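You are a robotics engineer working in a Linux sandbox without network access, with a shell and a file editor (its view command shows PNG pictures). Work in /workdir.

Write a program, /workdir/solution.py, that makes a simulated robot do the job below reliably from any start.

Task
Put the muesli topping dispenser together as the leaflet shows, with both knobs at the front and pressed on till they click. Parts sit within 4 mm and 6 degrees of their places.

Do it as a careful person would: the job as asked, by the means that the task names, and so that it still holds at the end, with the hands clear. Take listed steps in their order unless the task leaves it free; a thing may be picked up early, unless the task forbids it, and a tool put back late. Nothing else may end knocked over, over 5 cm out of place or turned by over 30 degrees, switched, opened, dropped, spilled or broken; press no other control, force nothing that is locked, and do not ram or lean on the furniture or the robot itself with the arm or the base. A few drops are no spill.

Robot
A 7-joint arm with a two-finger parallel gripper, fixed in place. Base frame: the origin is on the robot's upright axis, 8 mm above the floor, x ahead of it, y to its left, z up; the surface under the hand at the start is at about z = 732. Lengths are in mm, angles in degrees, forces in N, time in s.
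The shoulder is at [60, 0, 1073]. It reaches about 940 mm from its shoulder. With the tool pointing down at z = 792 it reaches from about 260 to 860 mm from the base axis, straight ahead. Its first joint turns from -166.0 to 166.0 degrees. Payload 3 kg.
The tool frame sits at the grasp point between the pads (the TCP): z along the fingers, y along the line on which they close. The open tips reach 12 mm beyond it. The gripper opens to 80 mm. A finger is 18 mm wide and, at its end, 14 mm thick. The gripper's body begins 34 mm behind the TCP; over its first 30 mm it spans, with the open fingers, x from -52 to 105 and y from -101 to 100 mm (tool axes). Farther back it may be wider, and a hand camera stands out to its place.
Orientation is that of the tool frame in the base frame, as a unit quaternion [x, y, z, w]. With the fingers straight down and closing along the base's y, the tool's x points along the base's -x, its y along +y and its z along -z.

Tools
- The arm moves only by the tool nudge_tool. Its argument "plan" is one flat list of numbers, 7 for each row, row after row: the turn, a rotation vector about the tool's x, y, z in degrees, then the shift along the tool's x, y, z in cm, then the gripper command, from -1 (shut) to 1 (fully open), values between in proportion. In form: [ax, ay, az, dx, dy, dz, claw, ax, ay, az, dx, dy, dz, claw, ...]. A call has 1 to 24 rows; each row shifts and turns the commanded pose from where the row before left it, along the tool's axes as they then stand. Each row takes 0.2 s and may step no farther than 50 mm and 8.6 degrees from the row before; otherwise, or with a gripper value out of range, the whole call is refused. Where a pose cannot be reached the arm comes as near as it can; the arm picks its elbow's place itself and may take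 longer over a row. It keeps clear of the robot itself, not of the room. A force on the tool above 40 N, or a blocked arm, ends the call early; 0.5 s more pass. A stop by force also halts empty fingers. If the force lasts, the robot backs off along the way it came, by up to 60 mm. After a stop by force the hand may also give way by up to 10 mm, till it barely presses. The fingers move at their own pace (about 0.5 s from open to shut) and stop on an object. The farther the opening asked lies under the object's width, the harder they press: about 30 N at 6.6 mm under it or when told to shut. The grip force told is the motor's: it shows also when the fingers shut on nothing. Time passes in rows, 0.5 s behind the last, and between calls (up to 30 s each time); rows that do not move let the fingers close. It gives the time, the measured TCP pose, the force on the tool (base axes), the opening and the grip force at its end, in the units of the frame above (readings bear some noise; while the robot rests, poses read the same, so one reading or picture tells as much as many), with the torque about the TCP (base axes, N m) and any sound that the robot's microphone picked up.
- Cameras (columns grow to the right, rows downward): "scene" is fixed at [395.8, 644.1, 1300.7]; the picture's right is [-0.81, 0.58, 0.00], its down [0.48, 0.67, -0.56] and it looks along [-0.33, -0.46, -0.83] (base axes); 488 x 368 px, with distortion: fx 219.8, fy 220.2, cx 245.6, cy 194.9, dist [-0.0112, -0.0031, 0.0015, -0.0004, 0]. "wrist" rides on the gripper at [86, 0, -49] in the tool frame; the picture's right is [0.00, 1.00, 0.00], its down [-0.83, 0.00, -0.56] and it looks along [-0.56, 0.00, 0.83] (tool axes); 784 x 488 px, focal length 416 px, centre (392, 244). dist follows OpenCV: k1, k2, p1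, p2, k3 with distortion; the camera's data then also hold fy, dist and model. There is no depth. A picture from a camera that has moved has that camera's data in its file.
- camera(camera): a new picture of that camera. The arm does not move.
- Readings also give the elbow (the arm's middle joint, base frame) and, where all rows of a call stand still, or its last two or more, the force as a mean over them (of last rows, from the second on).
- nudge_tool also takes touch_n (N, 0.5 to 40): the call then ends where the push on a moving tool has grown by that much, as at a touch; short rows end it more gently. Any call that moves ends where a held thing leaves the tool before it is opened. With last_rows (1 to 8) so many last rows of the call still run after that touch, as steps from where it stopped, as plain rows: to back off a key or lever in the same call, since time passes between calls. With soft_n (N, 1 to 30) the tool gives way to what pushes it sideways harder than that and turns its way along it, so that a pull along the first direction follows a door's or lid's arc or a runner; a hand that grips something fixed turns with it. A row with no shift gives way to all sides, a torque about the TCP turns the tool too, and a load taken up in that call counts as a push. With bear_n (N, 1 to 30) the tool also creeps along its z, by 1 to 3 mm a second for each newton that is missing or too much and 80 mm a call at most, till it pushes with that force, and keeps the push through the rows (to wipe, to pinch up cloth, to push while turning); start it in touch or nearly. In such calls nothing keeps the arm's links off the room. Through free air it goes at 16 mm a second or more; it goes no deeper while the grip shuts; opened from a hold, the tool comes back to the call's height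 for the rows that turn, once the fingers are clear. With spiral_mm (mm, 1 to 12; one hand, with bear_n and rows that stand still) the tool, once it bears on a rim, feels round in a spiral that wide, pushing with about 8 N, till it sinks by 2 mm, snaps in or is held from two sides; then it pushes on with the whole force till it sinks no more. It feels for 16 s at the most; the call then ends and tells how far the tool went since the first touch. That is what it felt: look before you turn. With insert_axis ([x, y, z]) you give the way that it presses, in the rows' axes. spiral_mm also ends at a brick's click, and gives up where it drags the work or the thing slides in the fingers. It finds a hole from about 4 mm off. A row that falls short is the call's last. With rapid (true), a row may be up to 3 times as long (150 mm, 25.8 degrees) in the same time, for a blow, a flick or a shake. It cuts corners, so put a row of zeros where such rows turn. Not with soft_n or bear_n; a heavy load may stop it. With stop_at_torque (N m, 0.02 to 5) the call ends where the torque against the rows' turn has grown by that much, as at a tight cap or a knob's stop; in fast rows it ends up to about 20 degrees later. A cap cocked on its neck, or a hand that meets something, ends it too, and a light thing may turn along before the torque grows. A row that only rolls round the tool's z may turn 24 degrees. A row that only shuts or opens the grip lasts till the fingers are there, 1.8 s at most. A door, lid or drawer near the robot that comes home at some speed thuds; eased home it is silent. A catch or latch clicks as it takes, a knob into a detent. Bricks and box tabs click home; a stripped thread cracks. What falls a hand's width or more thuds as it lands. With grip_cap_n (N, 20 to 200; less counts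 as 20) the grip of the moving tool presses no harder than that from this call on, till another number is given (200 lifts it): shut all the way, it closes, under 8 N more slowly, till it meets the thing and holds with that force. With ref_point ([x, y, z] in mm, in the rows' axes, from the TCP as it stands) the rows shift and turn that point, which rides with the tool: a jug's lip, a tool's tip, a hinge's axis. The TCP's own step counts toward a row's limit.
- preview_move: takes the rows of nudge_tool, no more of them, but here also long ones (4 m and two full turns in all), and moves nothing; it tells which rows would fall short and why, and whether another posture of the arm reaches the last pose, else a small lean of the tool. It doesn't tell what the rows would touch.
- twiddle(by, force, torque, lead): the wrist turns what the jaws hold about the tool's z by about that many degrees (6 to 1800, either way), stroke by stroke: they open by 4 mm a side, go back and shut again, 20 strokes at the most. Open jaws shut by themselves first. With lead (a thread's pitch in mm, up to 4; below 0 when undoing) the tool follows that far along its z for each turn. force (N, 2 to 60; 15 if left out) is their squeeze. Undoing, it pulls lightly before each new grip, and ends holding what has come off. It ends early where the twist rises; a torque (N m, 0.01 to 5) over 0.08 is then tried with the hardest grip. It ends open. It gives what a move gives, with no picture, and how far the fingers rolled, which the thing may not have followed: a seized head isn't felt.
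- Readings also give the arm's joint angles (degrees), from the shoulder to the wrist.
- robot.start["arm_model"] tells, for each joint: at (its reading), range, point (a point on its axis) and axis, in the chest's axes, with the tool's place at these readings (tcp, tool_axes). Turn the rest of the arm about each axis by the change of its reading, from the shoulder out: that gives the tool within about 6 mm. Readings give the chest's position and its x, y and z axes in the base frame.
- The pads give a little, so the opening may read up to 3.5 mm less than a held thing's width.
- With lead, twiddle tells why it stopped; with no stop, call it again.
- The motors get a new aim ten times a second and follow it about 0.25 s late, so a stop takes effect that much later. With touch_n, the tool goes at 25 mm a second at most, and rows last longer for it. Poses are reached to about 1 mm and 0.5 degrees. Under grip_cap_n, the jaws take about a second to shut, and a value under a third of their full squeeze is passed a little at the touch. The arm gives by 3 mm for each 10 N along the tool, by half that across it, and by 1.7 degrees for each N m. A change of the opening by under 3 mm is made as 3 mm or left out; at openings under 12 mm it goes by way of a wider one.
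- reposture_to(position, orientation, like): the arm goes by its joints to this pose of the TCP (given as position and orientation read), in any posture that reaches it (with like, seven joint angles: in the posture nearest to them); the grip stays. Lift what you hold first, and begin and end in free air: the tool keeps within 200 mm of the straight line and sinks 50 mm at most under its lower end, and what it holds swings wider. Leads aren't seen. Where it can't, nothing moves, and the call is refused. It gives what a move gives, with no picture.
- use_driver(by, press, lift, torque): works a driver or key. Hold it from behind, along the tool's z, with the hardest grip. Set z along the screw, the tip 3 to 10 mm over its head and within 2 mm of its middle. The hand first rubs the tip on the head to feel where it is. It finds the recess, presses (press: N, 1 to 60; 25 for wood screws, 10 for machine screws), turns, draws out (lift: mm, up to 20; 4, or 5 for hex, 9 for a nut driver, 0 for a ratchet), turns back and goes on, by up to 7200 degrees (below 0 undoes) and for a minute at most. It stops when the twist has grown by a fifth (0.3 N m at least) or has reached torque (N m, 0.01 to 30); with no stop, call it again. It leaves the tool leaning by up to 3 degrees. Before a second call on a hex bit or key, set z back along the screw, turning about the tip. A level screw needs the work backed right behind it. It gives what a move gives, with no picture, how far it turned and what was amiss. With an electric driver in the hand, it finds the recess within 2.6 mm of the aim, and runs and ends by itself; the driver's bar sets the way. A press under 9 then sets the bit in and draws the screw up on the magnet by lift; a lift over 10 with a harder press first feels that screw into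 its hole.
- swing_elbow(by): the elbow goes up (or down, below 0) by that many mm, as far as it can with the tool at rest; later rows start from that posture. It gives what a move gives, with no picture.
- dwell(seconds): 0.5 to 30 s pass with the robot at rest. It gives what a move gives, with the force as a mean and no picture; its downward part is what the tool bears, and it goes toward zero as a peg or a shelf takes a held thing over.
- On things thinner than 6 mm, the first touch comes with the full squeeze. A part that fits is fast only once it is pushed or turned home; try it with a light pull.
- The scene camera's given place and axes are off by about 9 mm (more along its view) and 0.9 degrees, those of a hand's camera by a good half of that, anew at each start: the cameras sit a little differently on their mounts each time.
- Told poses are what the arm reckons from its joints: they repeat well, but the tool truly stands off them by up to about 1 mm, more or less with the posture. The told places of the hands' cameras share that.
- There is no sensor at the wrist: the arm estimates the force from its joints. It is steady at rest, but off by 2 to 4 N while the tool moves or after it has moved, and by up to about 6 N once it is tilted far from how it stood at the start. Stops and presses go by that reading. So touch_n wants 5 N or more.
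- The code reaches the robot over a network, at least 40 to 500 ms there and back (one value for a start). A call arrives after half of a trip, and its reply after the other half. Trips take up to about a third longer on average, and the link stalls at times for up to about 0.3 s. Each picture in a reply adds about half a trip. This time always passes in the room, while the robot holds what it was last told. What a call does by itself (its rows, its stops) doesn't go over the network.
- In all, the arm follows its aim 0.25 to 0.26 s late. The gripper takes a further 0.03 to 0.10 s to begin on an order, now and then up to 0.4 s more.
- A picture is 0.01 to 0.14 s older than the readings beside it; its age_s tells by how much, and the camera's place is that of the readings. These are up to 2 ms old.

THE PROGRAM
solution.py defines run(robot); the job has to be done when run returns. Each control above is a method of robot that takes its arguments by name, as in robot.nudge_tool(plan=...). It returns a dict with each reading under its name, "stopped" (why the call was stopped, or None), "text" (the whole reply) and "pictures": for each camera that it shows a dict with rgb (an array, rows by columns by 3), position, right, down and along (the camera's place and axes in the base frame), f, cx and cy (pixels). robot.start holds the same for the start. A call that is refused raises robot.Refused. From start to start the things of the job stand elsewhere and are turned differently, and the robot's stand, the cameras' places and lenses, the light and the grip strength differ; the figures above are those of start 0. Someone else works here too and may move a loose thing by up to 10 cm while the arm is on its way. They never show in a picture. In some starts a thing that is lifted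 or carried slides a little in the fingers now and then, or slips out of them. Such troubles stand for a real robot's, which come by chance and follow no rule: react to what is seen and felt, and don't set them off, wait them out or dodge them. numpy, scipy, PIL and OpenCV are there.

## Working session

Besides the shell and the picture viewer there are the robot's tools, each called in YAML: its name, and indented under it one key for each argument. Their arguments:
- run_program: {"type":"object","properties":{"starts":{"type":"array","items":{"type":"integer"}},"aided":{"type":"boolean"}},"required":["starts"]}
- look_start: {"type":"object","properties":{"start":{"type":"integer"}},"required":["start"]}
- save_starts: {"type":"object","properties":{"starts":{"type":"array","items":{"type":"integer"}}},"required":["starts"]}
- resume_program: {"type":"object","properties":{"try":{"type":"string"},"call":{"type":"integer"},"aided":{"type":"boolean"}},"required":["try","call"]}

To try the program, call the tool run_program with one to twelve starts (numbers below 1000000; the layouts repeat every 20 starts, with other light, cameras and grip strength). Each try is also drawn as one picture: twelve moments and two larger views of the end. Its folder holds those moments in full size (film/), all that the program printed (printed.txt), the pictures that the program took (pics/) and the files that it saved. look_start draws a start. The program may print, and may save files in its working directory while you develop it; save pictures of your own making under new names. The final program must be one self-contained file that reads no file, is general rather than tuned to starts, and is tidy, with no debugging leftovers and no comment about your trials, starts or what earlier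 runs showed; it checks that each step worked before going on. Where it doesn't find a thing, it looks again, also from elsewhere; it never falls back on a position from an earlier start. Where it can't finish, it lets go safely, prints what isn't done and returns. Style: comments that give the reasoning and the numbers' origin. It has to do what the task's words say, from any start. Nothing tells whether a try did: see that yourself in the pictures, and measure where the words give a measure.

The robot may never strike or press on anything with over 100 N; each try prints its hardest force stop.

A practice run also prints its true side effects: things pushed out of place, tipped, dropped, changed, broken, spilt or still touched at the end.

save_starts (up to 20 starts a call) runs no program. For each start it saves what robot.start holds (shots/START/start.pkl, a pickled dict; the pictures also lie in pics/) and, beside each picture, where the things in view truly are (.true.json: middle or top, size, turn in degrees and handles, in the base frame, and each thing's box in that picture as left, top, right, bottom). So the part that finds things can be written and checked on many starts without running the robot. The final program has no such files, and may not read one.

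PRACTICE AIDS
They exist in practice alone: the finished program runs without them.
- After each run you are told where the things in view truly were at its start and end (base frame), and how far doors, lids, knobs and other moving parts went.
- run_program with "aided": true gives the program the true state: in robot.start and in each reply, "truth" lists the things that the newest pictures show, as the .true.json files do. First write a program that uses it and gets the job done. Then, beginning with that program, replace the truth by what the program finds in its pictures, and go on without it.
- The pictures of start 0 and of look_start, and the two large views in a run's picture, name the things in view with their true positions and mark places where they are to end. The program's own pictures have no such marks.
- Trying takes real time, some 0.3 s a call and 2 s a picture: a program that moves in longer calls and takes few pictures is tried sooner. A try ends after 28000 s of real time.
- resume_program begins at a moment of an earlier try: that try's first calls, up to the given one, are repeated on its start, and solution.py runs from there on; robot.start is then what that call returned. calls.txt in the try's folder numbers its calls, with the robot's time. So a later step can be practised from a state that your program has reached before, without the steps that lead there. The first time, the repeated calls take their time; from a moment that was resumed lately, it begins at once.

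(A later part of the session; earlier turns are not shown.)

```bash
cd /workdir && cat src/50_arm.py src/55_grasp.py
```

```text
# ---------------------------------------------------------------- the arm

# Tool axes with the fingers down and the camera looking along +x, and with the fingers along
# +x and the camera on top.
FINGERS_DOWN = np.diag([-1.0, 1.0, -1.0])
FINGERS_LEVEL = np.array([UP, -EY, EX]).T


def is_level(tool):
    return abs(tool.R[2, 2]) < 0.4


class Kinematics:
    """The arm's geometry from robot.start["arm_model"]; all methods take many postures at once."""

    def __init__(self, start):
        model = start["arm_model"]
        chest = Pose(start["chest position"], np.array(start["chest axes"]).T)
        self.at = np.array(model["at"])
        self.low, self.high = np.array(model["range"]).T
        self.points = chest(model["point"])
        self.axes = unit(np.array(model["axis"]) @ chest.R.T)
        self.tool = chest @ Pose(model["tcp"], np.array(model["tool_axes"]).T)
        self.shoulder = self.points[0]

    def forward(self, q):
        """TCP positions, tool axes, and a point and the axis of each joint."""
        q = np.atleast_2d(q)
        R, shift = np.tile(np.eye(3), (len(q), 1, 1)), np.zeros((len(q), 3))
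        points, axes = [], []
        for j in range(7):
            points.append(R @ self.points[j] + shift)
            axes.append(R @ self.axes[j])
            R = R @ turn((q[:, j] - self.at[j])[:, None] * self.axes[j])
            shift = points[-1] - R @ self.points[j]
        return R @ self.tool.p + shift, R @ self.tool.R, np.stack(points, 1), np.stack(axes, 1)

    def pose(self, q):
        p, R = self.forward(q)[:2]
        return Pose(p[0], R[0])

    def solve(self, q, p, R=None):
        """Damped least squares from the postures q to position p (and axes R). 300 mm weigh as 1 rad."""
        q = np.atleast_2d(q).astype(float)
        for _ in range(50):
            tcp, tool_axes, points, axes = self.forward(q)
            error, J = (p - tcp) / 300, np.cross(axes, tcp[:, None] - points) / 300
            if R is not None:
                error = np.hstack([error, np.radians(rotvec_of(R @ tool_axes.transpose(0, 2, 1)))])
                J = np.concatenate([J, axes], 2)
            arrived = np.linalg.norm(error, axis=1) < 0.003
            if arrived.all():
                break
            damped = J.transpose(0, 2, 1) @ J + 0.003 * np.eye(J.shape[2])
            step = (J @ np.linalg.solve(damped, error[..., None]))[..., 0]
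            step *= np.minimum(1, 0.3 / (np.abs(step).max(1, keepdims=True) + 1e-9))
            q = np.clip(q + np.degrees(step), self.low + 2, self.high - 2)
        return q, arrived

    def forearm(self, q):
        """Boxes round the forearm, which bulges to one side along joint 6, and round the wrist."""
        points, axes = (x[0] for x in self.forward(q)[2:])
        frames = [Pose(points[5], np.array([np.cross(axes[5], z), axes[5], z]).T) for z in axes[[4, 6]]]
        return box(-55, 55, -55, 130, -300, 52).placed(frames[0]) + box(-132, 48, -56, 56, -82, 51).placed(frames[1])

    def margin(self, q):
        return np.minimum(q - self.low, self.high - q).min(-1)

    def bearing(self, p):
        return heading(p - self.shoulder)

    def wrist_yaw(self, pose):
        """Turn of a downward tool against the arm's plane, within the last joint's range."""
        flat = pose.R @ FINGERS_DOWN
        yaw = np.degrees(np.arctan2(flat[1, 0] - flat[0, 1], flat[0, 0] + flat[1, 1]))
        middle = -(self.low[6] + self.high[6]) / 2
        return wrap(yaw - self.bearing(pose.p) - middle) + middle

    def elbow_up(self, pose):
        """An easy posture with the elbow up that reaches the pose, or None."""
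        seed = [self.bearing(pose.p), 25, 0, 110, 0, 45, -self.wrist_yaw(pose)]
        q, arrived = self.solve(seed, pose.p, pose.R)
        q = q[0]
        # The arm is straight at 27 degrees of joint 4, and past 75 of joint 5 the wrist flips.
        easy = self.margin(q) > 8 and q[3] > 42 and abs(q[4]) < 75 and q[5] > 4
        return q if arrived[0] and easy else None

    def elbow_out(self, pose):
        """The posture for a level tool that points away, or None.

        The wrist is flipped and the elbow is out to the left, which turns the forearm's bulge upwards.
        """
        seeds = np.array([self.bearing(pose.p) - 90, -75, 125, 145, -138, 55, 52])
        q, arrived = self.solve(seeds + np.random.default_rng(0).normal(0, 15, (40, 7)), pose.p, pose.R)
        heights = self.forward(q)[2][:, :, 2] - pose.p[2]
        # Elbow and wrist have to stay above the tool, which itself is clear of the table.
        q = q[arrived & (heights[:, 3] > 80) & (heights[:, 4] > 0) & (q[:, 1] < 0) & (q[:, 4] < 0)]
        return q[self.margin(q).argmax()] if len(q) else None


class Arm:
    """Moves in the base frame on top of nudge_tool, whose rows count from the commanded pose."""

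    def __init__(self, robot):
        self.robot = robot
        self.kin = Kinematics(robot.start)
        self.claw = 1.0
        self.sounds = []
        self.read(robot.start)
        self.aim = self.pose

    def read(self, reply):
        self.pose = Pose(reply["position"], Rotation.from_quat(reply["orientation"]).as_matrix())
        self.joints = np.array(reply["joint angles"])
        self.force = np.array(reply["wrist_force"])
        self.width = reply["width"]
        if reply.get("heard"):
            self.sounds.append(str(reply["heard"]))
        return reply["stopped"]

    def clicked(self):
        return any(word in sound for sound in self.sounds for word in ("snap", "click"))

    def move(self, *waypoints, step=40.0, swing=8.0, rest=0, **options):
        """Straight lines through the waypoints, `step` mm and `swing` degrees a row at most.

        Returns why the robot stopped early, or None.
        """
        path = [self.aim]
        for goal in waypoints:
            start = path[-1]
            rotation = rotvec_of(start.R.T @ goal.R)
            n = max(1, int(np.ceil(max(start.gap(goal) / step, np.linalg.norm(rotation) / swing))))
            for part in np.arange(1, n + 1) / n:
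                path.append(Pose(start.p + (goal.p - start.p) * part, start.R @ turn(rotation * part)))
        path += path[-1:] * rest
        for first in range(0, len(path) - 1, 24):
            piece = path[first:first + 25]
            plan = []
            for a, b in zip(piece, piece[1:]):
                row = a.inv() @ b
                plan += [*rotvec_of(row.R), *row.p / 10, self.claw]
            stopped = self.read(self.robot.nudge_tool(plan=[float(x) for x in plan], **options))
            self.aim = piece[-1]
            if stopped:
                self.aim = self.nearest_on(piece)
                return stopped
        return None

    def nearest_on(self, path):
        """After a stop the commanded pose lies on the path, as far along as the tool got."""
        places = []
        for a, b in zip(path, path[1:]):
            way = b.p - a.p
            part = np.clip((self.pose.p - a.p) @ way / (way @ way + 1e-9), 0, 1)
            places.append(Pose(a.p + way * part, a.R @ turn(rotvec_of(a.R.T @ b.R) * part)))
        return min(places, key=self.pose.gap)

    def wait(self, seconds=0.5):
        self.read(self.robot.dwell(seconds=seconds))

    def settle(self, goal, **speed):
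        """Go to a pose in free air and come to rest on it, taking out any drift of the commanded pose."""
        for _ in range(3):
            stopped = self.move(goal, rest=3, **speed)
            if stopped:
                raise Setback(stopped)
            if self.pose.gap(goal) < 1.5 and np.linalg.norm(rotvec_of(goal.R.T @ self.pose.R)) < 0.7:
                return
            self.wait()
            self.aim = self.pose
        if self.pose.gap(goal) > 4:
            raise Setback("the arm falls short of its goal")

    def grip(self, width):
        self.claw = float(np.clip(width / 40 - 1, -1, 1))
        self.move(self.aim)

    def reposture(self, goal, posture):
        """Change posture in short legs that keep the TCP near the straight line to the goal."""
        for leg_degrees in (30, 16):
            start, origin = self.joints, self.pose.p
            n = int(np.ceil(np.abs(posture - start).max() / leg_degrees))
            try:
                for part in np.arange(1, n) / max(n, 1):
                    q = self.kin.solve(start + (posture - start) * part, origin + (goal.p - origin) * part)[0][0]
                    self.leg(self.kin.pose(q), q)
                return self.leg(goal, posture)
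            except self.robot.Refused:
                continue
        raise Setback("no way into the next posture")

    def leg(self, pose, posture):
        orientation = Rotation.from_matrix(pose.R).as_quat().tolist()
        stopped = self.read(self.robot.reposture_to(position=pose.p.tolist(), orientation=orientation,
                                                    like=posture.tolist()))
        self.aim = self.pose if stopped else pose
        if stopped:
            raise Setback(stopped)

    def arc(self, goal, height, step=39):
        """Waypoints of a downward tool: up to `height`, round the shoulder, and down to the goal."""
        ends = []
        for pose in (self.aim, goal):
            bearing, yaw = self.kin.bearing(pose.p), self.kin.wrist_yaw(pose)
            lean = rotvec_of((turn((bearing + yaw) * UP) @ FINGERS_DOWN).T @ pose.R)
            radius = np.linalg.norm((pose.p - self.kin.shoulder)[:2])
            ends.append(np.array([bearing, yaw, radius, max(height, pose.p[2]), *lean]))
        change = np.abs(ends[1] - ends[0])
        length = np.linalg.norm([np.radians(change[0]) * max(ends[0][2], ends[1][2]), *change[2:4]])
        swing = np.linalg.norm([(ends[1] - ends[0])[:2].sum(), *change[4:]])
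        waypoints = []
        for bearing, yaw, radius, z, *lean in np.linspace(*ends, 2 + int(max(length / step, swing / 7.8))):
            p = self.kin.shoulder + turn(bearing * UP) @ EX * radius
            waypoints.append(Pose((*p[:2], z), turn((bearing + yaw) * UP) @ FINGERS_DOWN @ turn(lean)))
        return waypoints + [goal]


def viewpoint(eye, target):
    """The tool pose that puts the hand camera at `eye`, looking at `target`."""
    look = np.asarray(target, float) - eye
    lean = angle_between(TOLD_MOUNT.R[:, 2], UP) - angle_between(look, -UP)
    R = turn(heading(look) * UP) @ FINGERS_DOWN @ turn(lean * EY)
    return Pose(eye - R @ TOLD_MOUNT.p, R)


# ---------------------------------------------------------------- grasps

ROCK = 7  # degrees that a knob is turned to and fro while it is pressed on


class Grasp:
    """A tool pose in a part's frame, with the part's width there and a cost that ranks it."""

    def __init__(self, pose, width, cost):
        self.pose, self.width, self.cost = pose, width, cost
        self.opening = min(80.0, width + 14)


def grasps_of(part):
    """All ways to take a part between two of its sides: any pitch about the closing line, a few places."""
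    # Rows: width, closing directions, places of the TCP as (sideways, height), best first. The tips
    # reach 12 mm past the TCP, which limits the depth on shaft, knob and button.
    table = {"chute": [(56, (90, 270), [(0, 66), (0, 71), (12, 68), (-12, 68), (12, 34), (-12, 34), (0, 28)]),
                       (56, (0, 180), [(18, 67), (-18, 67), (18, 34), (-18, 34)])],  # beside the slots
             "wheel": [(8, range(30, 360, 60), [(0, 76), (3, 75), (-3, 75)])],
             "knob": [(30, range(0, 360, 30), [(0, 17), (6, 14), (-6, 14), (0, 5)])],
             "hopper": [(56, range(0, 360, 90), [(0, 102), (12, 104), (-12, 104), (12, 22), (-12, 22), (0, 20)])],
             "lid": [(18, range(0, 360, 15), [(0, 26), (0, 30)]), (56, range(0, 360, 90), [(0, 6), (16, 8), (-16, 8)])]}
    grasps = []
    for row, (width, yaws, places) in enumerate(table[part.kind]):
        for yaw, pitch in itertools.product(yaws, range(-180, 180, 10)):
            R = turn(yaw * UP) @ FINGERS_DOWN @ turn(pitch * EY)
            _, closing, along = (part.pose.R @ R)[2]
            if along < -0.63 and abs(closing) < 0.4:  # from above, leaning by 50 degrees at most
                for rank, (x, z) in enumerate(places):
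                    p = turn(yaw * UP) @ (x, 0, z) * part.scale
                    cost = abs(pitch) / 15 + rank / 3 + row + 5 * abs(closing)
                    grasps.append(Grasp(Pose(p, R), width * part.scale, cost))
    return grasps


def way_out(tool):
    """Upwards, as far as that is along the pads' faces."""
    closing = tool.R[:, 1]
    return unit(UP - closing * closing[2])


class Planner:
    """Chooses grasps and places that the arm reaches and at which the hand touches nothing else."""

    def __init__(self, kin, scene):
        self.kin, self.scene = kin, scene
        self.mishaps = []  # tool poses at which something has gone wrong

    def bother(self, tool):
        """A cost for a twisted wrist, and for trying again what has failed."""
        failures = sum(np.linalg.norm((tool.p - p.p)[:2]) < 25 and tool.angle_to(p) < 15 for p in self.mishaps)
        return abs(self.kin.wrist_yaw(tool)) / 70 + 1.5 * failures

    def free(self, tool, opening, but=None):
        """Whether fingers and hand are clear at this pose and on their way there."""
        scene = self.scene
        for_fingers, for_hand = scene.hulls(but) + scene.ground(2), scene.hulls() + scene.ground(11) + scene.leaflet()
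        return all(HAND.placed(pose).clearance(for_hand) > 3 and fingers(opening).placed(pose).clearance(for_fingers) > 1.5
                   for pose in (tool, tool.moved(30 * way_out(tool))))

    def reachable(self, tool, but=None):
        if is_level(tool):  # only facing the stand, with the camera on top
            in_the_way = sum((t.hull for t in self.scene.loose if t is not but), Boxes())
            if tool.angle_to(self.level((0, 0, 0))) > 22 or in_the_way.clearance(self.forecourt(35)) < 0:
                return False
            posture = self.kin.elbow_out(tool)
            return posture is not None and self.kin.margin(posture) > 5
        if tool.R[2, 2] > -0.55:
            return False
        low, high = (self.kin.elbow_up(tool.moved(z * UP)) for z in (0, 80))
        # A wide margin, since the arm picks its elbow's place itself.
        return low is not None and high is not None and self.kin.forearm(low).clearance(self.scene.hulls()) > 20

    def level(self, place):
        """A tool at that place of the stand's frame, pointing at its front with the camera on top."""
        return self.scene.stand.pose @ Pose(place, turn(90 * UP) @ FINGERS_LEVEL)

    def forecourt(self, above):
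        """The room in front of the stand that the level hand and wrist take up."""
        return box(-185, 165, -400, -50, above, 300).placed(self.scene.stand.pose)

    def perch(self):
        """A downward pose high over the stand's front."""
        return self.scene.stand.pose @ Pose((0, -100, 300), turn(90 * UP) @ FINGERS_DOWN)

    def gate(self):
        """The pose above the chutes, and its posture, by which the level tool comes and goes most easily."""
        poses = [self.level((0, y, 175)) for y in (-60, -105, -150)]
        options = [(pose, q) for pose, q in zip(poses, map(self.kin.elbow_out, poses)) if q is not None]
        if not options:
            raise Setback("the stand's front is out of reach")
        return max(options, key=lambda option: self.kin.margin(option[1]))

    def tool_at(self, seat, held, opening, but=None):
        """The best tool pose that brings a held part into a seat, turned any way that looks the same, or None."""
        tools = [seat.rolled(a) @ held.pose.inv() for a in range(0, 360, held.shape.period)]
        for tool in sorted(tools, key=self.bother):
            rocked = [(tool @ held.pose).rolled(a) @ held.pose.inv() for a in (-ROCK, ROCK) if held.kind == "knob"]
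            if all(self.free(pose, opening, but) for pose in (tool, *rocked)) and self.reachable(tool, but):
                return tool
        return None

    def grasp(self, part, seat=None):
        """The best grasp of a loose part; with a seat, one that also serves to fit it there."""
        for grasp in sorted(grasps_of(part), key=lambda g: g.cost + self.bother(part.pose @ g.pose)):
            tool, held = part.pose @ grasp.pose, part.at(grasp.pose.inv())
            if self.free(tool, grasp.opening, part) and self.reachable(tool):
                if seat is None or self.tool_at(seat, held, grasp.opening, part):
                    return grasp
        return None

    def blockers(self, parts, seat):
        """Loose things without which, singly or in twos, one of the parts could be taken."""
        for count, part in itertools.product((1, 2), parts):
            others = [t for t in self.scene.loose if t is not part and t.kind != "rest"]
            near = [t for t in others if min(t.pose.gap(part.pose), t.pose.gap(self.scene.stand.pose) - 60) < 170]
            for removed in itertools.combinations(near, count):
                scene = copy.copy(self.scene)
                scene.loose = [t for t in scene.loose if t not in removed]
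                if Planner(self.kin, scene).grasp(part, seat):
                    yield from removed

    def spare_places(self):
        """Up to ten bare places, first those with room all round and on a tray."""
        taken, ranked, places = self.scene.hulls() + self.forecourt(0), [], []
        for place in self.scene.bare:
            room = post(1, 0, 100).placed(Pose(place)).clearance(taken)
            off_tray = np.linalg.norm((self.scene.trays - place)[:, :2], axis=1).min() - 130
            if room > 45:
                ranked.append((max(off_tray, 0) - min(room, 120), *place))
        for _, *place in sorted(ranked):
            if all(np.linalg.norm(other - place) > 30 for other in places):
                places.append(np.array(place))
        return places[:10]

    def parking(self, held, opening):
        """A tool pose that sets the held part down out of the way, as nearly upright as the hand allows."""
        scene = self.scene
        for rest in (t for t in scene.loose if t.kind == "rest" and held.kind == "wheel"):
            for side in (LEFT, RIGHT):
                hole = Pose(rest.point(side * REST_HOLE_X, 0, REST_HOLE_FLOOR))
                tool = self.tool_at(hole, held, opening)
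                if tool and held.at(hole).hull.clearance(scene.hulls(but=rest)) > 2:
                    return tool
        axis = held.pose.R[:, 2]
        upright = wrap(180 - np.degrees(np.arctan2(axis[0], axis[2])))  # the tool's lean that would right it
        for most, place, yaw in itertools.product((55, 45, 35, 25), self.spare_places(), (0, -45, 45, -90, 90, 180)):
            R = turn((self.kin.bearing(place) + yaw) * UP) @ FINGERS_DOWN @ turn(np.clip(upright, -most, most) * EY)
            touching = -held.at(Pose(R=R) @ held.pose).hull.span(UP)[0]
            height = max(touching, 15 - HAND.span(R[2])[0], 4 - fingers(opening).span(R[2])[0])
            tool = Pose(place + height * UP - (R @ held.middle) * (1, 1, 0), R)
            if height - touching < 15 and self.free(tool, opening) and self.reachable(tool):
                return tool
        return None
```

```bash
cd /workdir && cat src/60_job.py
```

```text
# ---------------------------------------------------------------- the job

TOLD_TABLE = 732  # only the level of the first search; the stand's pictures give the true height
TOUCH = 9  # N; the force reading is off by up to 6 N
# How far a part travels from its first possible contact until it is home.
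ENTRY = {"chute": SPOUT, "wheel": 72 - AXLE_HEIGHT + 17.5, "knob": KNOB_BORE, "hopper": COLLAR, "lid": PLUG}
# Forces on a knob in N, (along the shaft, down). The loose stand slides at 12 N or more, and
# bearing down adds about half of that force to its hold. The sum stays under the arm's 40 N.
PRESSES = ((9, 3), (12, 7), (15, 11), (18, 16), (20, 20), (23, 24), (25, 25), (28, 22), (31, 17))


class Job:
    def __init__(self, robot):
        self.robot, self.arm = robot, Arm(robot)
        self.mount = TOLD_MOUNT
        self.scene = self.planner = None
        self.grasp = None  # of the held part
        self.refusals = 0  # how often the held part has not gone in
        self.stand_lost = True

    # ------------------------------------------------------------ looking

    def picture(self):
        self.arm.wait()  # at rest, so that the tool's pose as read holds for the picture
        return self.robot.camera(camera="wrist")["pictures"]["wrist"]

    def look(self):
        """A new view, in which the held part is measured and the loose ones are checked."""
        view = View(self.picture(), self.arm.pose, self.mount, fingers(self.arm.width))
        if self.scene:
            if self.scene.held:
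                self.measure_held(view)
            self.scene.check_loose(view)
        return view

    def feel_held(self):
        """Raises if the fingers have closed on air, 3.5 mm being the pads' give."""
        held = self.scene and self.scene.held
        if held and self.arm.width < self.grasp.width - 4.5:
            self.scene.held = None
            self.scene.doubts.append(self.arm.pose(held.middle))
            raise Setback(f"the {held.kind} has slipped out")

    def measure_held(self, view):
        """The pads fix all but a slide along their faces and a turn about their closing line."""
        self.feel_held()
        held, others = self.scene.held, self.scene.solids()
        part = held.at(view.tool @ held.pose)
        roll = {"wheel": 3, "lid": 1}.get(held.kind, 0.3)
        steady = fit(part, [view], others, (0.4, 0.4, 0.4), (0.3, 0.6, roll), frame=view.tool)[0]
        slid = fit(part, [view], others, (3, 0.3, 3), (0.3, 5, 2 * roll), frame=view.tool)[0]
        has_slid = support(slid, [view], others)[0] > support(steady, [view], others)[0] + 0.07
        part = slid if has_slid else steady
        held.pose = view.tool.inv() @ part.pose
        view.blockers += part.solid.placed(Pose(), grow=1.5)

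    def look_from(self, eye, target):
        """A view from there or, where the arm can't go, from nearer to the robot."""
        towards_robot = self.arm.kin.shoulder + 450 * unit((eye - self.arm.kin.shoulder) * (1, 1, 0)) - eye
        for share in (0, 0.25, 0.5, 0.75, 1):
            goal = viewpoint(eye + share * towards_robot, target + share * towards_robot * (0.5, 0.5, 0))
            clear = not self.scene or self.planner.free(goal.moved(-self.hang() * UP), 80)
            if clear and self.arm.kin.elbow_up(goal) is not None:
                self.travel(goal)
                if self.arm.claw < 0.8 and not self.scene.held:
                    self.arm.grip(80)  # out of the picture's middle
                return self.look()
        raise Setback("a viewpoint is out of reach")

    def calibrate_on_pads(self, pictures):
        """The camera sits up to a centimetre off its told place; the open fingers in its view tell by how much."""
        views, nothing = [View(p, Pose(), TOLD_MOUNT, Boxes()) for p in pictures], Boxes()
        tries = [fit(Thing("pads", Pose(p), 1), views, nothing, (3, 3, 3))[0]
                 for p in itertools.product((-7, 0, 7), repeat=3)]
        pads = max(tries, key=lambda t: np.prod(support(t, views, nothing)))
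        pads = fit(pads, views, nothing, (0.5, 0.5, 0.5), (0.5, 0.5, 0.5))[0]
        self.mount = TOLD_MOUNT.moved(-pads.pose.p)

    def find_stand(self):
        """Sweeps the table until a picture shows the stand and a closer look bears that out."""
        arm, nothing = self.arm, Boxes()
        for bearing in (30, 55, 5, 80, -20, -50, 110, -80):
            p = arm.kin.shoulder + 420 * turn(bearing * UP) @ EX
            self.travel(Pose((*p[:2], TOLD_TABLE + 340), turn(bearing * UP) @ FINGERS_DOWN))
            if not self.scene:
                self.calibrate_on_pads([self.robot.start["pictures"]["wrist"], self.picture()])
            view = self.look()
            plan = Plan([view], p + 180 * turn(bearing * UP) @ EX, 480, cell=3.0)
            guesses = [fit(c, [view], nothing, (4, 4, 10), (0, 0, 2), 0.03)[0] for scale in (0.95, 1.05)
                       for c in plan.candidates(Thing("stand", Pose(), scale), [TOLD_TABLE + 6], 2)]
            for stand in sorted(guesses, key=lambda t: support(t, [view], nothing))[-1:]:
                if support(stand, [view], self.load_on(stand))[0] > 0.62 and self.measure_stand(stand, view):
                    return
        raise Setback("the stand is not to be seen")

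    def load_on(self, stand):
        """What would hide a stand there, if the fitted parts have come along with it."""
        if not self.scene:
            return Boxes()
        load = sum((part.solid for part in self.scene.seated.values()), Boxes())
        return load.placed(stand.pose @ self.scene.stand.pose.inv())

    def measure_stand(self, stand, far_view):
        """Three views from different sides give the stand's place, the kit's scale and the camera's tilt."""
        views = []
        for eye in ((-130, -110, 270), (0, -160, 270), (130, -110, 270)):
            eye = np.multiply(eye, 1.5 if self.scene else 1)  # later on there may be towers to clear
            views.append(self.look_from(stand.pose(eye), stand.middle))
            stand = fit(stand, views, self.load_on(stand), (4, 4, 8), (0, 0, 1), 0.02)[0]
        views.append(far_view)
        stand, error = fit(stand, views, self.load_on(stand), (1, 1, 1), (0, 0, 0.3), 0.005, (0.1, 0.5))
        for view in views:
            view.camera = view.tool @ error @ self.mount
        if support(stand, views, self.load_on(stand))[0] < 0.68:
            return False
        if self.scene:
            self.scene.anchor = stand.pose
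            self.scene.move_stand(stand.pose)
        else:
            self.mount, self.scene = error @ self.mount, Scene(stand)
            self.planner = Planner(self.arm.kin, self.scene)
            for side in (RIGHT, LEFT):  # the trays flank the stand
                self.survey_tray(stand.pose((300 * side, 0, 0)))
        self.stand_lost = False
        return True

    def survey(self, centre, fallen=True):
        """Looks at a place from three sides and brings the scene up to date there."""
        scene = self.scene
        centre = np.array([*centre[:2], scene.table + 30])
        frame = Pose(centre).rolled(self.arm.kin.bearing(centre))
        height = max(320, scene.hulls().span(UP)[1] - centre[2] + self.hang() + 90)
        views = [self.look_from(frame((x, y, height)), centre) for x, y in ((-180, -110), (-180, 110), (-100, 0))]
        if np.linalg.norm((scene.stand.middle - centre)[:2]) < 200:
            self.stand_lost = not scene.check_seats(views, final=True)
        for thing in list(scene.loose):
            if np.linalg.norm((thing.middle - centre)[:2]) < 150 and scene.follow(thing, views) < STILL_THERE:
                scene.lose(thing)
        scene.search(views, centre, fallen)
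        scene.doubts = [p for p in scene.doubts if np.linalg.norm((p - centre)[:2]) > 100 and any(map(scene.missing, KIT))]
        return views

    def survey_tray(self, guess):
        scene = self.scene
        for view in self.survey(guess, fallen=False):
            view.blockers += scene.hulls().placed(Pose(), grow=4)
            scene.backdrop.append(view)
        near = [t.middle for t in scene.loose if np.linalg.norm(t.middle - guess) < 200]
        scene.trays.append(np.mean([guess, *near], axis=0))

    def hunt(self, kind):
        """Surveys the whole table, patch by patch, until a part of that kind turns up."""
        lacking = self.scene.missing(kind)
        for y, x in itertools.product((0, -220, 170), (0, 280, -280, 520, -520)):
            self.survey(self.scene.stand.pose((x, y, 0)))
            if self.scene.missing(kind) < lacking:
                return True
        return False

    def check_seats(self, views, older=(), final=False):
        """Raises unless everything is still as the scene has it."""
        self.stand_lost = not self.scene.check_seats(views, older, final)
        if self.stand_lost or self.scene.doubts:
            raise Setback("something is not where it was")

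    # ------------------------------------------------------------ moving

    def hang(self):
        """How far the held part or the leaning hand may reach below the TCP."""
        held = self.scene and self.scene.held
        return max(40, held.hull.span(UP)[1] + 5) if held else 40

    def travel(self, goal):
        """To a pose in free air, over all things on the way, changing posture where the goal needs it."""
        arm = self.arm
        if is_level(arm.aim) != is_level(goal):
            gate, posture = self.planner.gate()
            perch = self.planner.perch()
            self.travel(perch if is_level(goal) else gate)
            if is_level(goal):
                arm.reposture(gate, posture)
            else:
                arm.reposture(perch, arm.kin.elbow_up(perch))
        if not is_level(goal):
            step = 25 if self.scene and self.scene.held else 39  # a part that slips out shall not be flung
            stopped = arm.move(*arm.arc(goal, self.safe_height(goal), step), step=step + 1)
            if stopped:
                raise Setback(stopped)
        arm.settle(goal, step=25)

    def safe_height(self, goal):
        """30 mm over all that stands within 190 mm of the way: 130 for the hand and 60 for the thing."""
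        if not self.scene:
            return min(goal.p[2], self.arm.aim.p[2])
        way = np.array([pose.p[:2] for pose in self.arm.arc(goal, 0)])
        near = [t for t in self.scene.things() if np.linalg.norm(way - t.middle[:2], axis=1).min() < 190]
        return max([self.scene.table + 90] + [t.hull.span(UP)[1] for t in near]) + self.hang() + 30

    def feel_to(self, goal, overshoot=0.0):
        """A guarded straight move whose last 3 mm are slow. Returns by how much it fell short."""
        arm = self.arm
        way = unit(goal.p - arm.aim.p)
        slow = [goal.moved(d * way) for d in np.arange(-3, overshoot + 0.5)]
        arm.move(*slow, step=5, rest=3, touch_n=TOUCH)
        self.feel_held()
        return float((goal.p - arm.pose.p) @ way)

    def let_go(self, way, distance):
        """Opens just enough, and withdraws. Returns the part where it was left."""
        arm, part = self.arm, self.scene.held
        part.pose, self.scene.held = arm.pose @ part.pose, None
        arm.move(arm.pose)  # takes the load off, or the arm would spring on as the fingers open
        arm.grip(self.grasp.opening)
        arm.move(arm.aim.moved(10 * way), arm.aim.moved(distance * way), step=12, rest=3)
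        return part

    # ------------------------------------------------------------ handling

    def pick(self, part, grasp):
        arm, scene = self.arm, self.scene
        goal = part.pose @ grasp.pose
        way = way_out(goal)
        clear = part.hull.span(UP)[1] + 6 - fingers(grasp.opening).placed(goal).span(UP)[0]
        self.travel(goal.moved((clear + 55) * way))
        arm.grip(grasp.opening)
        views = []
        for near in (False, True):  # the second look comes as late as can be: someone may move the part
            if near:
                arm.settle((part.pose @ grasp.pose).moved(clear * way), step=15)
            views.append(self.look())
            if not scene.follow(part, views[-1:], views[:-1]) >= STILL_THERE:
                scene.lose(part)
            if scene.doubts:
                raise Setback("something has been moved")
        short = self.feel_to(part.pose @ grasp.pose)
        if short < 5:
            if short > 2:  # a fingertip is on a tray's rim, say; the pads still cover enough
                arm.move(arm.pose.moved(way), rest=2)
            arm.grip(0)
            if -4 < arm.width - grasp.width < 2.5:
                return self.lift(part, grasp)
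            arm.grip(grasp.opening)
        scene.lose(part)
        raise Setback(f"the fingers have missed the {part.kind}")

    def lift(self, part, grasp):
        arm = self.arm
        # Closing has centred the part and turned its sides flat to the pads.
        p = (arm.pose.inv() @ part.pose).p * (1, 0, 1)
        self.scene.forget(part)
        if part.hull.span(UP)[0] < self.scene.table + 7:
            self.scene.bare.append(np.array([*part.middle[:2], self.scene.table]))
        self.scene.held, self.grasp, self.refusals = part.at(Pose(p, grasp.pose.R.T)), grasp, 0
        stopped = arm.move(arm.aim.moved(30 * way_out(arm.aim)), step=8)
        if stopped:
            raise Setback(stopped)

    def set_down(self):
        """Puts the held part aside, and finds it again as it has come to rest."""
        self.arm.wait()
        self.look()
        goal = self.planner.parking(self.scene.held, self.grasp.opening)
        if goal is None:
            self.scene.doubts.append(self.arm.pose.p)
            raise Setback("no room to set a part down")
        self.travel(goal.moved(30 * UP))
        self.look()
        if self.scene.doubts:
            raise Setback("something has been moved")
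        self.feel_to(goal)
        self.scene.doubts.append(self.let_go(UP, 60).middle)

    def aim_at(self, step):
        tool = self.planner.tool_at(self.scene.seat(step), self.scene.held, self.grasp.opening)
        if tool is None:
            raise Setback(f"the {step[0]} can't be fitted as it is held")
        return tool

    def install(self, step):
        """Brings the held part to its seat, measures both there, and fits it."""
        arm, scene = self.arm, self.scene
        kind, bay = step
        right, back, _ = scene.stand.pose.R.T
        way, entry = -back if kind == "knob" else UP, ENTRY[kind] * scene.stand.scale
        goal = self.aim_at(step)
        # From right over the seat the part hides it, so the first look is from one side.
        aside = -bay * BAY_X * right - 30 * back if is_level(goal) else 25 * UP - 30 * unit(goal.R[:, 0] * (1, 1, 0))
        self.travel(goal.moved((entry + 18) * way + aside))
        views = [self.look()]
        self.check_seats(views)
        across = np.cross(way, right)
        for offset in (0 * right, 1.5 * across, -1.5 * across, 1.5 * right, -1.5 * right):
            arm.settle(self.aim_at(step).moved((entry + 14) * way), step=15)
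            self.check_seats([self.look()], views)
            goal = self.aim_at(step).moved(offset)
            arm.settle(goal.moved((entry + 5) * way), step=8)
            if self.press_knob(goal, step) if kind == "knob" else self.feel_to(goal, overshoot=1) < 2.5:
                break
            arm.move(goal.moved((entry + 14) * way), step=8)
            views = []
        else:
            self.refusals += 1
            scene.doubts.append(goal.p)
            raise Setback(f"the {kind} doesn't go in")
        scene.seated[step] = self.let_go(-back if is_level(goal) else UP, 65)
        scene.suspected.clear()
        self.check_seats([self.look()])

    def press_knob(self, goal, step):
        """Slides the knob on and presses until it clicks, rocking it so that friction in the bore takes no share."""
        arm, scene = self.arm, self.scene
        back, scale = scene.stand.pose.R[:, 1], scene.stand.scale
        # The push first takes the wheel through its end play, up to the chute's back wall.
        home = goal.moved(2.4 * scale * back)
        idle, arm.sounds = arm.force, []
        if self.feel_to(home) > 7:
            return False
        axis, give, angle = (goal @ scene.held.pose).p, arm.aim.p - goal.p, ROCK

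        def rocked(degrees):
            return Pose(axis + give, turn(degrees * back)) @ Pose(-axis) @ goal

        for push, down in np.repeat(PRESSES, 2, axis=0):
            if arm.clicked() or (arm.pose.p - home.p) @ back > 12:
                break
            lack = push * back - down * UP + (arm.force - idle)
            # The arm gives by 0.3 mm a newton along the tool and by half that across it.
            for way in (back, UP):
                give = give + 0.15 * (1 + (goal.R[:, 2] @ way) ** 2) * np.clip(lack @ way, -5.5, 5.5) * way
            angle = -angle
            if arm.move(rocked(angle), swing=3, rest=2):
                break
        give = arm.pose.p - goal.p
        arm.move(rocked(angle), rocked(0), step=3, swing=3, rest=3)
        self.feel_held()
        if not arm.clicked():
            return False
        scene.clicked.add(step[1])
        # A light pull, which also frees the paddles from the wall.
        arm.move(goal.moved(((arm.pose.p - goal.p) @ back - 2.4 * scale) * back), step=1, rest=3)
        return True

    # ------------------------------------------------------------ the whole

    def fetch(self, step):
        """Picks up a part for this step, or one that has to be set down anew before that can be done."""
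        scene, planner, seat = self.scene, self.planner, self.scene.seat(step)
        # The lowest first, since a wheel that stands free on its stub is easily knocked over; then the nearest.
        parts = sorted((t for t in scene.loose if t.kind == step[0]),
                       key=lambda t: t.pose.p[2] + 0.02 * np.linalg.norm(t.middle - self.arm.kin.shoulder))
        for part in parts:
            grasp = planner.grasp(part, seat)
            if grasp:
                return self.pick(part, grasp)
        for part in itertools.chain(planner.blockers(parts, seat), parts, planner.blockers(parts, None)):
            grasp = planner.grasp(part)
            if grasp:
                self.pick(part, grasp)
                return self.set_down()
        scene.lose(parts[0])
        raise Setback(f"there is no way to take the {step[0]}")

    def inspect(self):
        """A last look at the whole from two sides, which also takes the hand clear of it."""
        stand = self.scene.stand
        views = [self.look_from(stand.pose((x, -250, 370)), stand.point(0, 0, 130)) for x in (70, -70)]
        self.check_seats(views, final=True)

    def open_steps(self):
        return [step for step in STEPS if not self.scene or step not in self.scene.seated]

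    def advance(self):
        """Does the one thing that is due. False when there is nothing more to do."""
        scene, steps = self.scene, self.open_steps()
        if self.stand_lost:
            self.find_stand()
        elif scene.doubts:
            self.survey(scene.doubts[0])
        elif not steps:
            self.inspect()
            return False
        elif scene.held:
            due = scene.held.kind == steps[0][0] and self.refusals < 2
            if due and self.planner.tool_at(scene.seat(steps[0]), scene.held, self.grasp.opening):
                self.install(steps[0])
            else:
                self.set_down()
        elif not (scene.missing(steps[0][0]) and self.hunt(steps[0][0])):
            if not any(t.kind == steps[0][0] for t in scene.loose):
                return False
            self.fetch(steps[0])
        return True

    def work(self):
        setbacks = 0
        for _ in range(120):  # a run without mishaps takes 22 turns
            try:
                self.feel_held()
                if setbacks > 25 or not self.advance():
                    break
            except (Setback, self.robot.Refused) as reason:
                print(f"Looking again: {reason}.")
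                setbacks += 1
                self.arm.wait(1.0)
                if self.planner:
                    self.planner.mishaps.append(self.arm.pose)

    def withdraw(self):
        """Sets down what the hand still holds, and lifts the hand clear of everything."""
        for _ in range(3):
            try:
                self.scene.doubts.clear()
                if self.scene.held:
                    self.set_down()
                return self.travel(self.planner.perch().moved(60 * UP))
            except (Setback, self.robot.Refused) as reason:
                print(f"While withdrawing: {reason}.")


def run(robot):
    job = Job(robot)
    job.work()
    if job.scene and job.open_steps():
        job.withdraw()
    left = [f"the {'left' if bay == LEFT else 'right'} {kind}" for kind, bay in job.open_steps()]
    print(f"Not fitted: {', '.join(left)}." if left else "The dispenser is assembled and both knobs have clicked.")
```

```bash
cd /workdir && cat dev/debug.py dev/t_park.py dev/ed.py dev/brief.sh dev/lay.py build.sh; cat dev/g2.py dev/show.py; ls runs | tail -30
```

```text
# ================= development harness (never part of the final file)
import json, traceback
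np.set_printoptions(suppress=True, precision=1, linewidth=220)
_LOG = []
_J = [None]
_KIND = {'dispenser stand': 'stand', 'cream chute': 'chute', 'green paddle wheel': 'wheel', 'black knob': 'knob', 'clear hopper': 'hopper', 'hopper lid': 'lid', 'wheel rest': 'rest'}
def log(*a):
    with open('log.txt', 'a') as f: f.write('%3d ' % _R.n + ' '.join(('%.2f' % x) if isinstance(x, float) else str(x) for x in a) + '\n')
class _Rob:
    n = 0; truth = []; meta = []
    def __getattr__(self, k):
        v = getattr(self.r, k)
        if k in ('start', 'Refused'): return v
        def f(**kw):
            try: o = v(**kw)
            except self.r.Refused as e: log('REFUSED', k, str(e)[:150]); raise
            self.n += 1
            if self.n > 800: raise KeyboardInterrupt
            if k == 'camera':
                self.truth = o.get('truth') or []; self.meta.append(dict(n=self.n, truth=self.truth, p=_J[0].arm.pose.p.tolist(), R=_J[0].arm.pose.R.tolist(), width=_J[0].arm.width))
            if o.get('stopped'): log('STOP', k, o['stopped'], np.array(o['wrist_force']))
            if o.get('heard'): log('HEARD', o['heard'])
            if k == 'nudge_tool' and getattr(_J[0], 'pressing', None) is not None:
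                S = _J[0].scene.stand.pose; log('   press', S.inv()(o['position']), (np.array(o['wrist_force']) - _J[0].pressing) @ S.R, o['width'])
            return o
        return f
_R = _Rob()
def _err(t):
    c = [t.middle - x['centre'] for x in _R.truth if _KIND.get(x['name']) == t.kind]
    return min(c, key=np.linalg.norm) if c else ''
def _loc(t):
    sc = _J[0].scene
    return '%s@%s t%.0f y%.0f' % (t.kind, sc.stand.pose.inv()(t.middle) if t is not sc.stand else t.middle, angle_between(t.pose.R[:, 2], UP), heading(t.pose.R[:, 0]))
def _wrap(cls, name, pre=None, post=None):
    f = getattr(cls, name)
    def g(self, *a, **k):
        x = pre(self, *a, **k) if pre else None
        r = f(self, *a, **k)
        if post: post(self, r, x, *a, **k)
        return r
    setattr(cls, name, g)
def _follow(self, r, before, t, views, older=()):
    if r != r: return
    s = support(t, views, self.solids(but=t))
    log('    follow', r >= STILL_THERE, _loc(t), '%.2f/%d' % s, 'moved %.1f' % np.linalg.norm(t.middle - before), 'err', _err(t))
_wrap(Scene, 'follow', lambda s, t, *v: t.middle, _follow)
_wrap(Scene, 'lose', lambda s, t: log('LOSE', _loc(t), 'err', _err(t)))
def _search(s, r, before, views, *a):
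    for t in s.things():
        if t not in before: log('  found', 'loose' if t in s.loose else 'SEATED', _loc(t), '%.2f/%d' % support(t, views, s.solids(but=t)), 'err', _err(t))
    log('  missing', {k: s.missing(k) for k in KIT if s.missing(k)}, 'bare', len(s.bare))
_wrap(Scene, 'search', lambda s, *a: s.things(), _search)
_sw = greenness
def greenness(t, v, o):
    r = _sw(t, v, o)
    if r == r: log('    green', r >= STILL_THERE, _loc(t), float(r), 'err', _err(t))
    return r
def _held(self, r, x, view):
    h = self.scene.held; t = h.at(view.tool @ h.pose); b = view.blockers; view.blockers = Boxes(b.rows[:6]); s = support(t, [view], self.scene.solids()); view.blockers = b
    d = h.pose @ self.grasp.pose
    log('    held', h.kind, d.p, rotvec_of(d.R), '%.2f/%d' % s, 'w', self.arm.width, 'err', _err(t))
_wrap(Job, 'measure_held', None, _held)
def _look(self, view, x):
    m = _R.meta[-1]; m['mount'] = [self.mount.p.tolist(), self.mount.R.tolist()]; sc = self.scene
    if sc: m['things'] = [[t.kind, t.pose.p.tolist(), t.pose.R.tolist(), t.scale] for t in sc.things() + ([sc.held.at(view.tool @ sc.held.pose)] if sc.held else [])]; m['held'] = bool(sc.held)
_wrap(Job, 'look', None, _look)
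_wrap(Job, 'pick', lambda s, t, g: log('PICK', _loc(t), 'cost %.1f' % g.cost, g.pose.p, 'tilt %.0f' % angle_between((t.pose @ g.pose).R[:, 2], -UP), 'wy %.0f' % s.arm.kin.wrist_yaw(t.pose @ g.pose)))
_wrap(Job, 'install', lambda s, st: log('INSTALL', st))
_wrap(Job, 'set_down', lambda s, *a: log('SETDOWN'))
_wrap(Job, 'survey', lambda s, c, **k: log('SURVEY', s.scene.stand.pose.inv()(c)))
_wrap(Job, 'feel_to', lambda s, *a, **k: s.arm.force, lambda s, r, f, g, **k: log('  feel short', r, s.arm.pose.p - g.p, 'F', s.arm.force - f))
_wrap(Job, 'measure_stand', None, lambda s, r, *a: log('STAND', r, s.scene and _loc(s.scene.stand), s.scene and '%.3f' % s.scene.stand.scale, s.mount.p - TOLD_MOUNT.p))
_wrap(Job, 'press_knob', lambda s, *a: setattr(s, 'pressing', s.arm.force), lambda s, *a: setattr(s, 'pressing', None))
def _fore(s, *a):
    k = s.arm.kin; q = k.elbow_up(s.arm.pose)
    if q is not None: log('  forearm', '%.0f' % k.forearm(s.arm.joints).clearance(s.scene.hulls()), 'planned %.0f' % k.forearm(q).clearance(s.scene.hulls()), s.arm.joints - q)
_wrap(Job, 'lift', _fore)
def _lev(s, *a):
    k = s.arm.kin; P, A = (x[0] for x in k.forward(s.arm.joints)[2:]); I = s.scene.stand.pose.inv()
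    log('  level', s.arm.joints, 'margin %.0f' % k.margin(s.arm.joints), 'wrist', I(P[5]), 'bulge', I(P[5] + 120 * A[5]), 'elbow', I(P[3]))
_wrap(Job, 'press_knob', _lev)
_wrap(Arm, 'reposture', None, lambda s, *a: log('  reposture', s.joints))
_run, _print = run, print
_N = [0]
def print(*a):
    log('PRINT', *a); _print(_R.n, str(a[0]).replace('Looking again: ', '')[:60]); _N[0] += 1
    if _N[0] > _MOST: raise KeyboardInterrupt
_MOST = 6
def run(robot):
    _R.r = robot
    _wrap(Job, '__init__', lambda s, r: _J.__setitem__(0, s))
    try: _run(_R)
    except KeyboardInterrupt: _print('CUT')
    except Exception: log(traceback.format_exc()); _print(traceback.format_exc()[-600:])
    json.dump(_R.meta, open('meta.json', 'w'))
exec(open('/workdir/dev/lay.py').read())
for r in sys.argv[1:]:
    m=json.load(open(f'runs/{r}/meta.json')); i=[k for k,x in enumerate(m) if 'things' in x][0]; L=list(logged(r,[x['n'] for x in m[i:i+6]]).values())
    kin=Kinematics(pickle.load(open(f'shots/{int(r[9:])%20}/start.pkl','rb'))); st=L[0][1][0]; sc=Scene(st); P=Planner(kin,sc); t0=time.time(); I=st.pose.inv()
    for k,side in enumerate((1,-1)):
        g=st.pose((300*side,0,0)); sc.search([v for v,_,_ in L[3*k:3*k+3]],g+30*UP,False); sc.trays.append(np.mean([g,*[t.middle for t in sc.loose if np.linalg.norm(t.middle-g)<200]],0))
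    line='%s %d bare %d %.0fs'%(r,len(sc.loose),len(sc.bare),time.time()-t0); t0=time.time()
    for step in STEPS:
        for it in range(5):
            parts=sorted((t for t in sc.loose if t.kind==step[0]),key=lambda t:t.pose.p[2]+.02*np.linalg.norm(t.middle-kin.shoulder)); seat=sc.seat(step)
            for part in parts:
                g=P.grasp(part,seat)
                if g: break
            if not g:
                part,g=next((p,P.grasp(p)) for p in P.blockers(parts,seat) if P.grasp(p)); sc.forget(part); sc.bare.append(np.array([*part.middle[:2],sc.table]))
                T=P.parking(part.at(g.pose.inv()),g.opening); part=part.at(T@g.pose.inv()); part.pose.p[2]+=4; sc.loose.append(part); line+=' park(%s %.0f %.0f)'%(part.kind,*I(part.middle)[:2]); continue
            line+=' %s%.1f'%(step[0][0],g.cost); sc.forget(part); sc.bare.append(np.array([*part.middle[:2],sc.table])); sc.seated[step]=part.at(seat); break
    print(line,'%.0fs'%(time.time()-t0),'gate',kin.margin(P.gate()[1]).round())
def sub(f,*pairs):
    import glob
    f=glob.glob(f'/workdir/src/{f}*')[0] if f[0].isdigit() else f; s=open(f).read()
    for a,b in zip(pairs[::2],pairs[1::2]):
        assert s.count(a)==1,(f,s.count(a),a); s=s.replace(a,b)
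    open(f,'w').write(s)
def method(f,name,new):
    """replace the def `name` (up to the next def/class/comment at the same or lower indent)"""
    import glob,re
    f=glob.glob(f'/workdir/src/{f}*')[0]; L=open(f).read().split('\n')
    I=[i for i,l in enumerate(L) if re.match(rf'\s*def {name}\(',l)]; assert len(I)==1,(name,I); i=I[0]; ind=len(L[i])-len(L[i].lstrip()); j=i+1
    while j<len(L) and (not L[j].strip() or len(L[j])-len(L[j].lstrip())>ind): j+=1
    while not L[j-1].strip(): j-=1
    new=new.strip('\n').split('\n') if new.strip() else []
    open(f,'w').write('\n'.join(L[:i]+new+L[j+(0 if new else 1):]))
#!/bin/bash
# brief.sh RUN [from to]
for d in /workdir/runs/$1; do echo "== $(basename $d)"; grep -E "feel|INSTALL|PRINT|LOSE|PICK|SETD|found|HEARD|SURVEY|STOP|REFUSED|Error|False|missing" $d/log.txt | awk -v a=${2:-45} -v b=${3:-9999} '$1>=a && $1<=b' | cut -c1-110 | awk '/feel/{printf " [%s]", $4; next} /INSTALL/{printf " I%s", $1; next} /HEARD/{printf " %s", $3; next} /STOP.*as much as/{printf " touch"; next} /PICK/{split($3,k,"@"); match($0,/cost [0-9.]+/); printf " | %s %s%s", $1, k[1], substr($0,RSTART+4,RLENGTH-4); next} {printf "\n%s", $0}'; echo; done
exec(open('/workdir/dev/g2.py').read())
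for f in ('40_scene','50_arm','55_grasp'): exec(compile(open(f'/workdir/src/{f}.py').read(),f'/workdir/src/{f}.py','exec'))
import pickle
def truths(n):
    T=[]
    for f in sorted(glob.glob(f'/workdir/shots/{n}/pics/*.true.json')):
        for t in json.load(open(f))['things']:
            if 'centre' in t and not any(t['centre']==u['centre'] for u in T): T.append(t)
    return T
def layout(n):
    T=truths(n); s=[t for t in T if 'dispenser stand' in t['name']][0]['size'][0]/200
    th=[Thing(KIND[t['name']],Pose((*t['centre'][:2],t['foot_top_z'][0])).rolled(t['yaw']),s) for t in T if t['name'] in KIND]
    st=[t for t in th if t.kind=='stand'][0]; kin=Kinematics(pickle.load(open(f'/workdir/shots/{n}/start.pkl','rb')))
    if st.pose.R[:,1]@(st.pose.p-kin.shoulder)<0: st.pose=st.pose.rolled(180)
    sc=Scene(st); sc.loose=[t for t in th if t.kind!='stand']
    return sc,kin,T
#!/bin/bash
cd /workdir; cat src/*.py "$@" > solution.py; python3 -m py_compile solution.py && wc -l solution.py
import sys,json,glob,time
from PIL import Image
for f in ('10_geometry','20_shape','30_vision'): exec(compile(open(f'/workdir/src/{f}.py').read(),f'/workdir/src/{f}.py','exec'))
np.set_printoptions(suppress=True,precision=2,linewidth=200)
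RUNS=[21,23,26,30,33,34,35,4]
KIND={'dispenser stand':'stand','cream chute':'chute','green paddle wheel':'wheel','black knob':'knob','clear hopper':'hopper','hopper lid':'lid','wheel rest':'rest'}
def loadpic(f):
    d=json.load(open(f[:-4]+'.json')); d['rgb']=np.array(Image.open(f).convert('RGB')); return d
def mkview(f,width=80,err=Pose()):
    p=loadpic(f); told=Pose(p['position'],Rotation.from_matrix(np.array([p['right'],p['down'],p['along']]).T).as_matrix())
    v=View(p,told@TOLD_MOUNT.inv(),TOLD_MOUNT@err,fingers(width)); v.rgb=p['rgb']; v.file=f; return v
def loadrun(n,cal=True):
    d=json.load(open(f'/workdir/dev/calb{n}.json')); err=Pose([d['c0'],d['c1'],d['c2']],turn([d['c3'],d['c4'],d['c5']])) if cal else Pose()
    m=json.load(open(f'/workdir/runs/015_start{n}/meta.json')); fs=sorted(glob.glob(f'/workdir/runs/015_start{n}/pics/*_wrist.png'))
    m=[dict(tag='start',width=80,truth=m[0]['truth'])]+m; out=[]
    for f,x in zip(fs,m):
        v=mkview(f,x['width'],err); v.tag=x['tag']; v.truth=x['truth']; out.append(v)
    return out,Thing('stand',Pose((d['x'],d['y'],d['z']+.5)).rolled(d['yaw']),d['s']),err
def draw(items,out,cols=3,size=(520,390),crop=True):
    """items: (view, things, others)"""
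    M=Image.new('RGB',(size[0]*cols,size[1]*((len(items)+cols-1)//cols)))
    for i,(v,things,others) in enumerate(items):
        U=[np.zeros((0,2))];W=[np.zeros(0)]
        for t in things:
            w=v.visible(t,sum([o.solid for o in things if o is not t],others))
            if w.any():
                uv,_,off,st=v.edges_near(t,w,4); U.append(uv); W.append((st*np.exp(-.5*(off/1.3)**2)).max(1))
        uv=np.vstack(U); w=np.concatenate(W)
        lo,hi=(uv.min(0)-25,uv.max(0)+25) if crop and len(uv) else (np.zeros(2),v.size); k=min(np.array(size)/(hi-lo)); c=(lo+hi)/2
        T=np.array([[k,0,size[0]/2-k*c[0]],[0,k,size[1]/2-k*c[1]]]); im=cv2.warpAffine((255*(v.rgb/255.)**.7).astype(np.uint8),T,size,flags=cv2.INTER_CUBIC)
        for p,ww in zip(uv@T[:,:2].T+T[:,2],w): cv2.circle(im,tuple(np.round(p).astype(int).tolist()),1,(0,90,255) if ww>.4 else (255,0,0),-1)
        M.paste(Image.fromarray(im),(i%cols*size[0],i//cols*size[1]))
    M.save(out)
def logged(run,ns=None):
    """views of a harness run by call number: {n: (view, things, meta)}"""
    run=glob.glob(f'/workdir/runs/{run}')[0]; m=json.load(open(run+'/meta.json')); fs=sorted(glob.glob(run+'/pics/*_wrist.png'),key=lambda f:int(f.split('/')[-1].split('_')[0]))[1:]; out={}
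    assert len(fs)>=len(m),(len(fs),len(m))
    for f,x in zip(fs,m):
        if 'mount' in x and (ns is None or x['n'] in ns):
            p=loadpic(f); v=View(p,Pose(x['p'],x['R']),Pose(*x['mount']),fingers(x['width'])); v.rgb=p['rgb']; v.file=f
            out[x['n']]=(v,[Thing(k,Pose(p,R),s) for k,p,R,s in x.get('things',[])],x)
    return out
exec(open('/workdir/dev/g2.py').read())
# show.py run n[:kind] ...
A=[a.split(':') for a in sys.argv[2:]]; L=logged(sys.argv[1],[int(a[0]) for a in A]); items=[]
for a in A:
    v,th,m=L[int(a[0])]
    if len(a)>1:
        c=th[-1] if a[1]=='held' else min([t for t in th if t.kind==a[1]],key=lambda t:np.linalg.norm(t.middle-v.tool((0,0,60))))
        items.append((v,[c],sum([t.solid for t in th if t is not c],Boxes())))
    else: items.append((v,[],Boxes()))
draw(items,'/tmp/a.png',min(3,len(items)),(520,340))
011_start9
012_start4
013_start4
014_start4
015_start21
015_start23
015_start26
015_start30
015_start33
015_start34
015_start35
015_start4
016_start34
017_start34
018_start0
018_start34
018_start4
019_start34
020_start1
020_start2
020_start34
021_start1
021_start10
021_start3
021_start33
021_start5
021_start8
022_start2
022_start34
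022_start8
```

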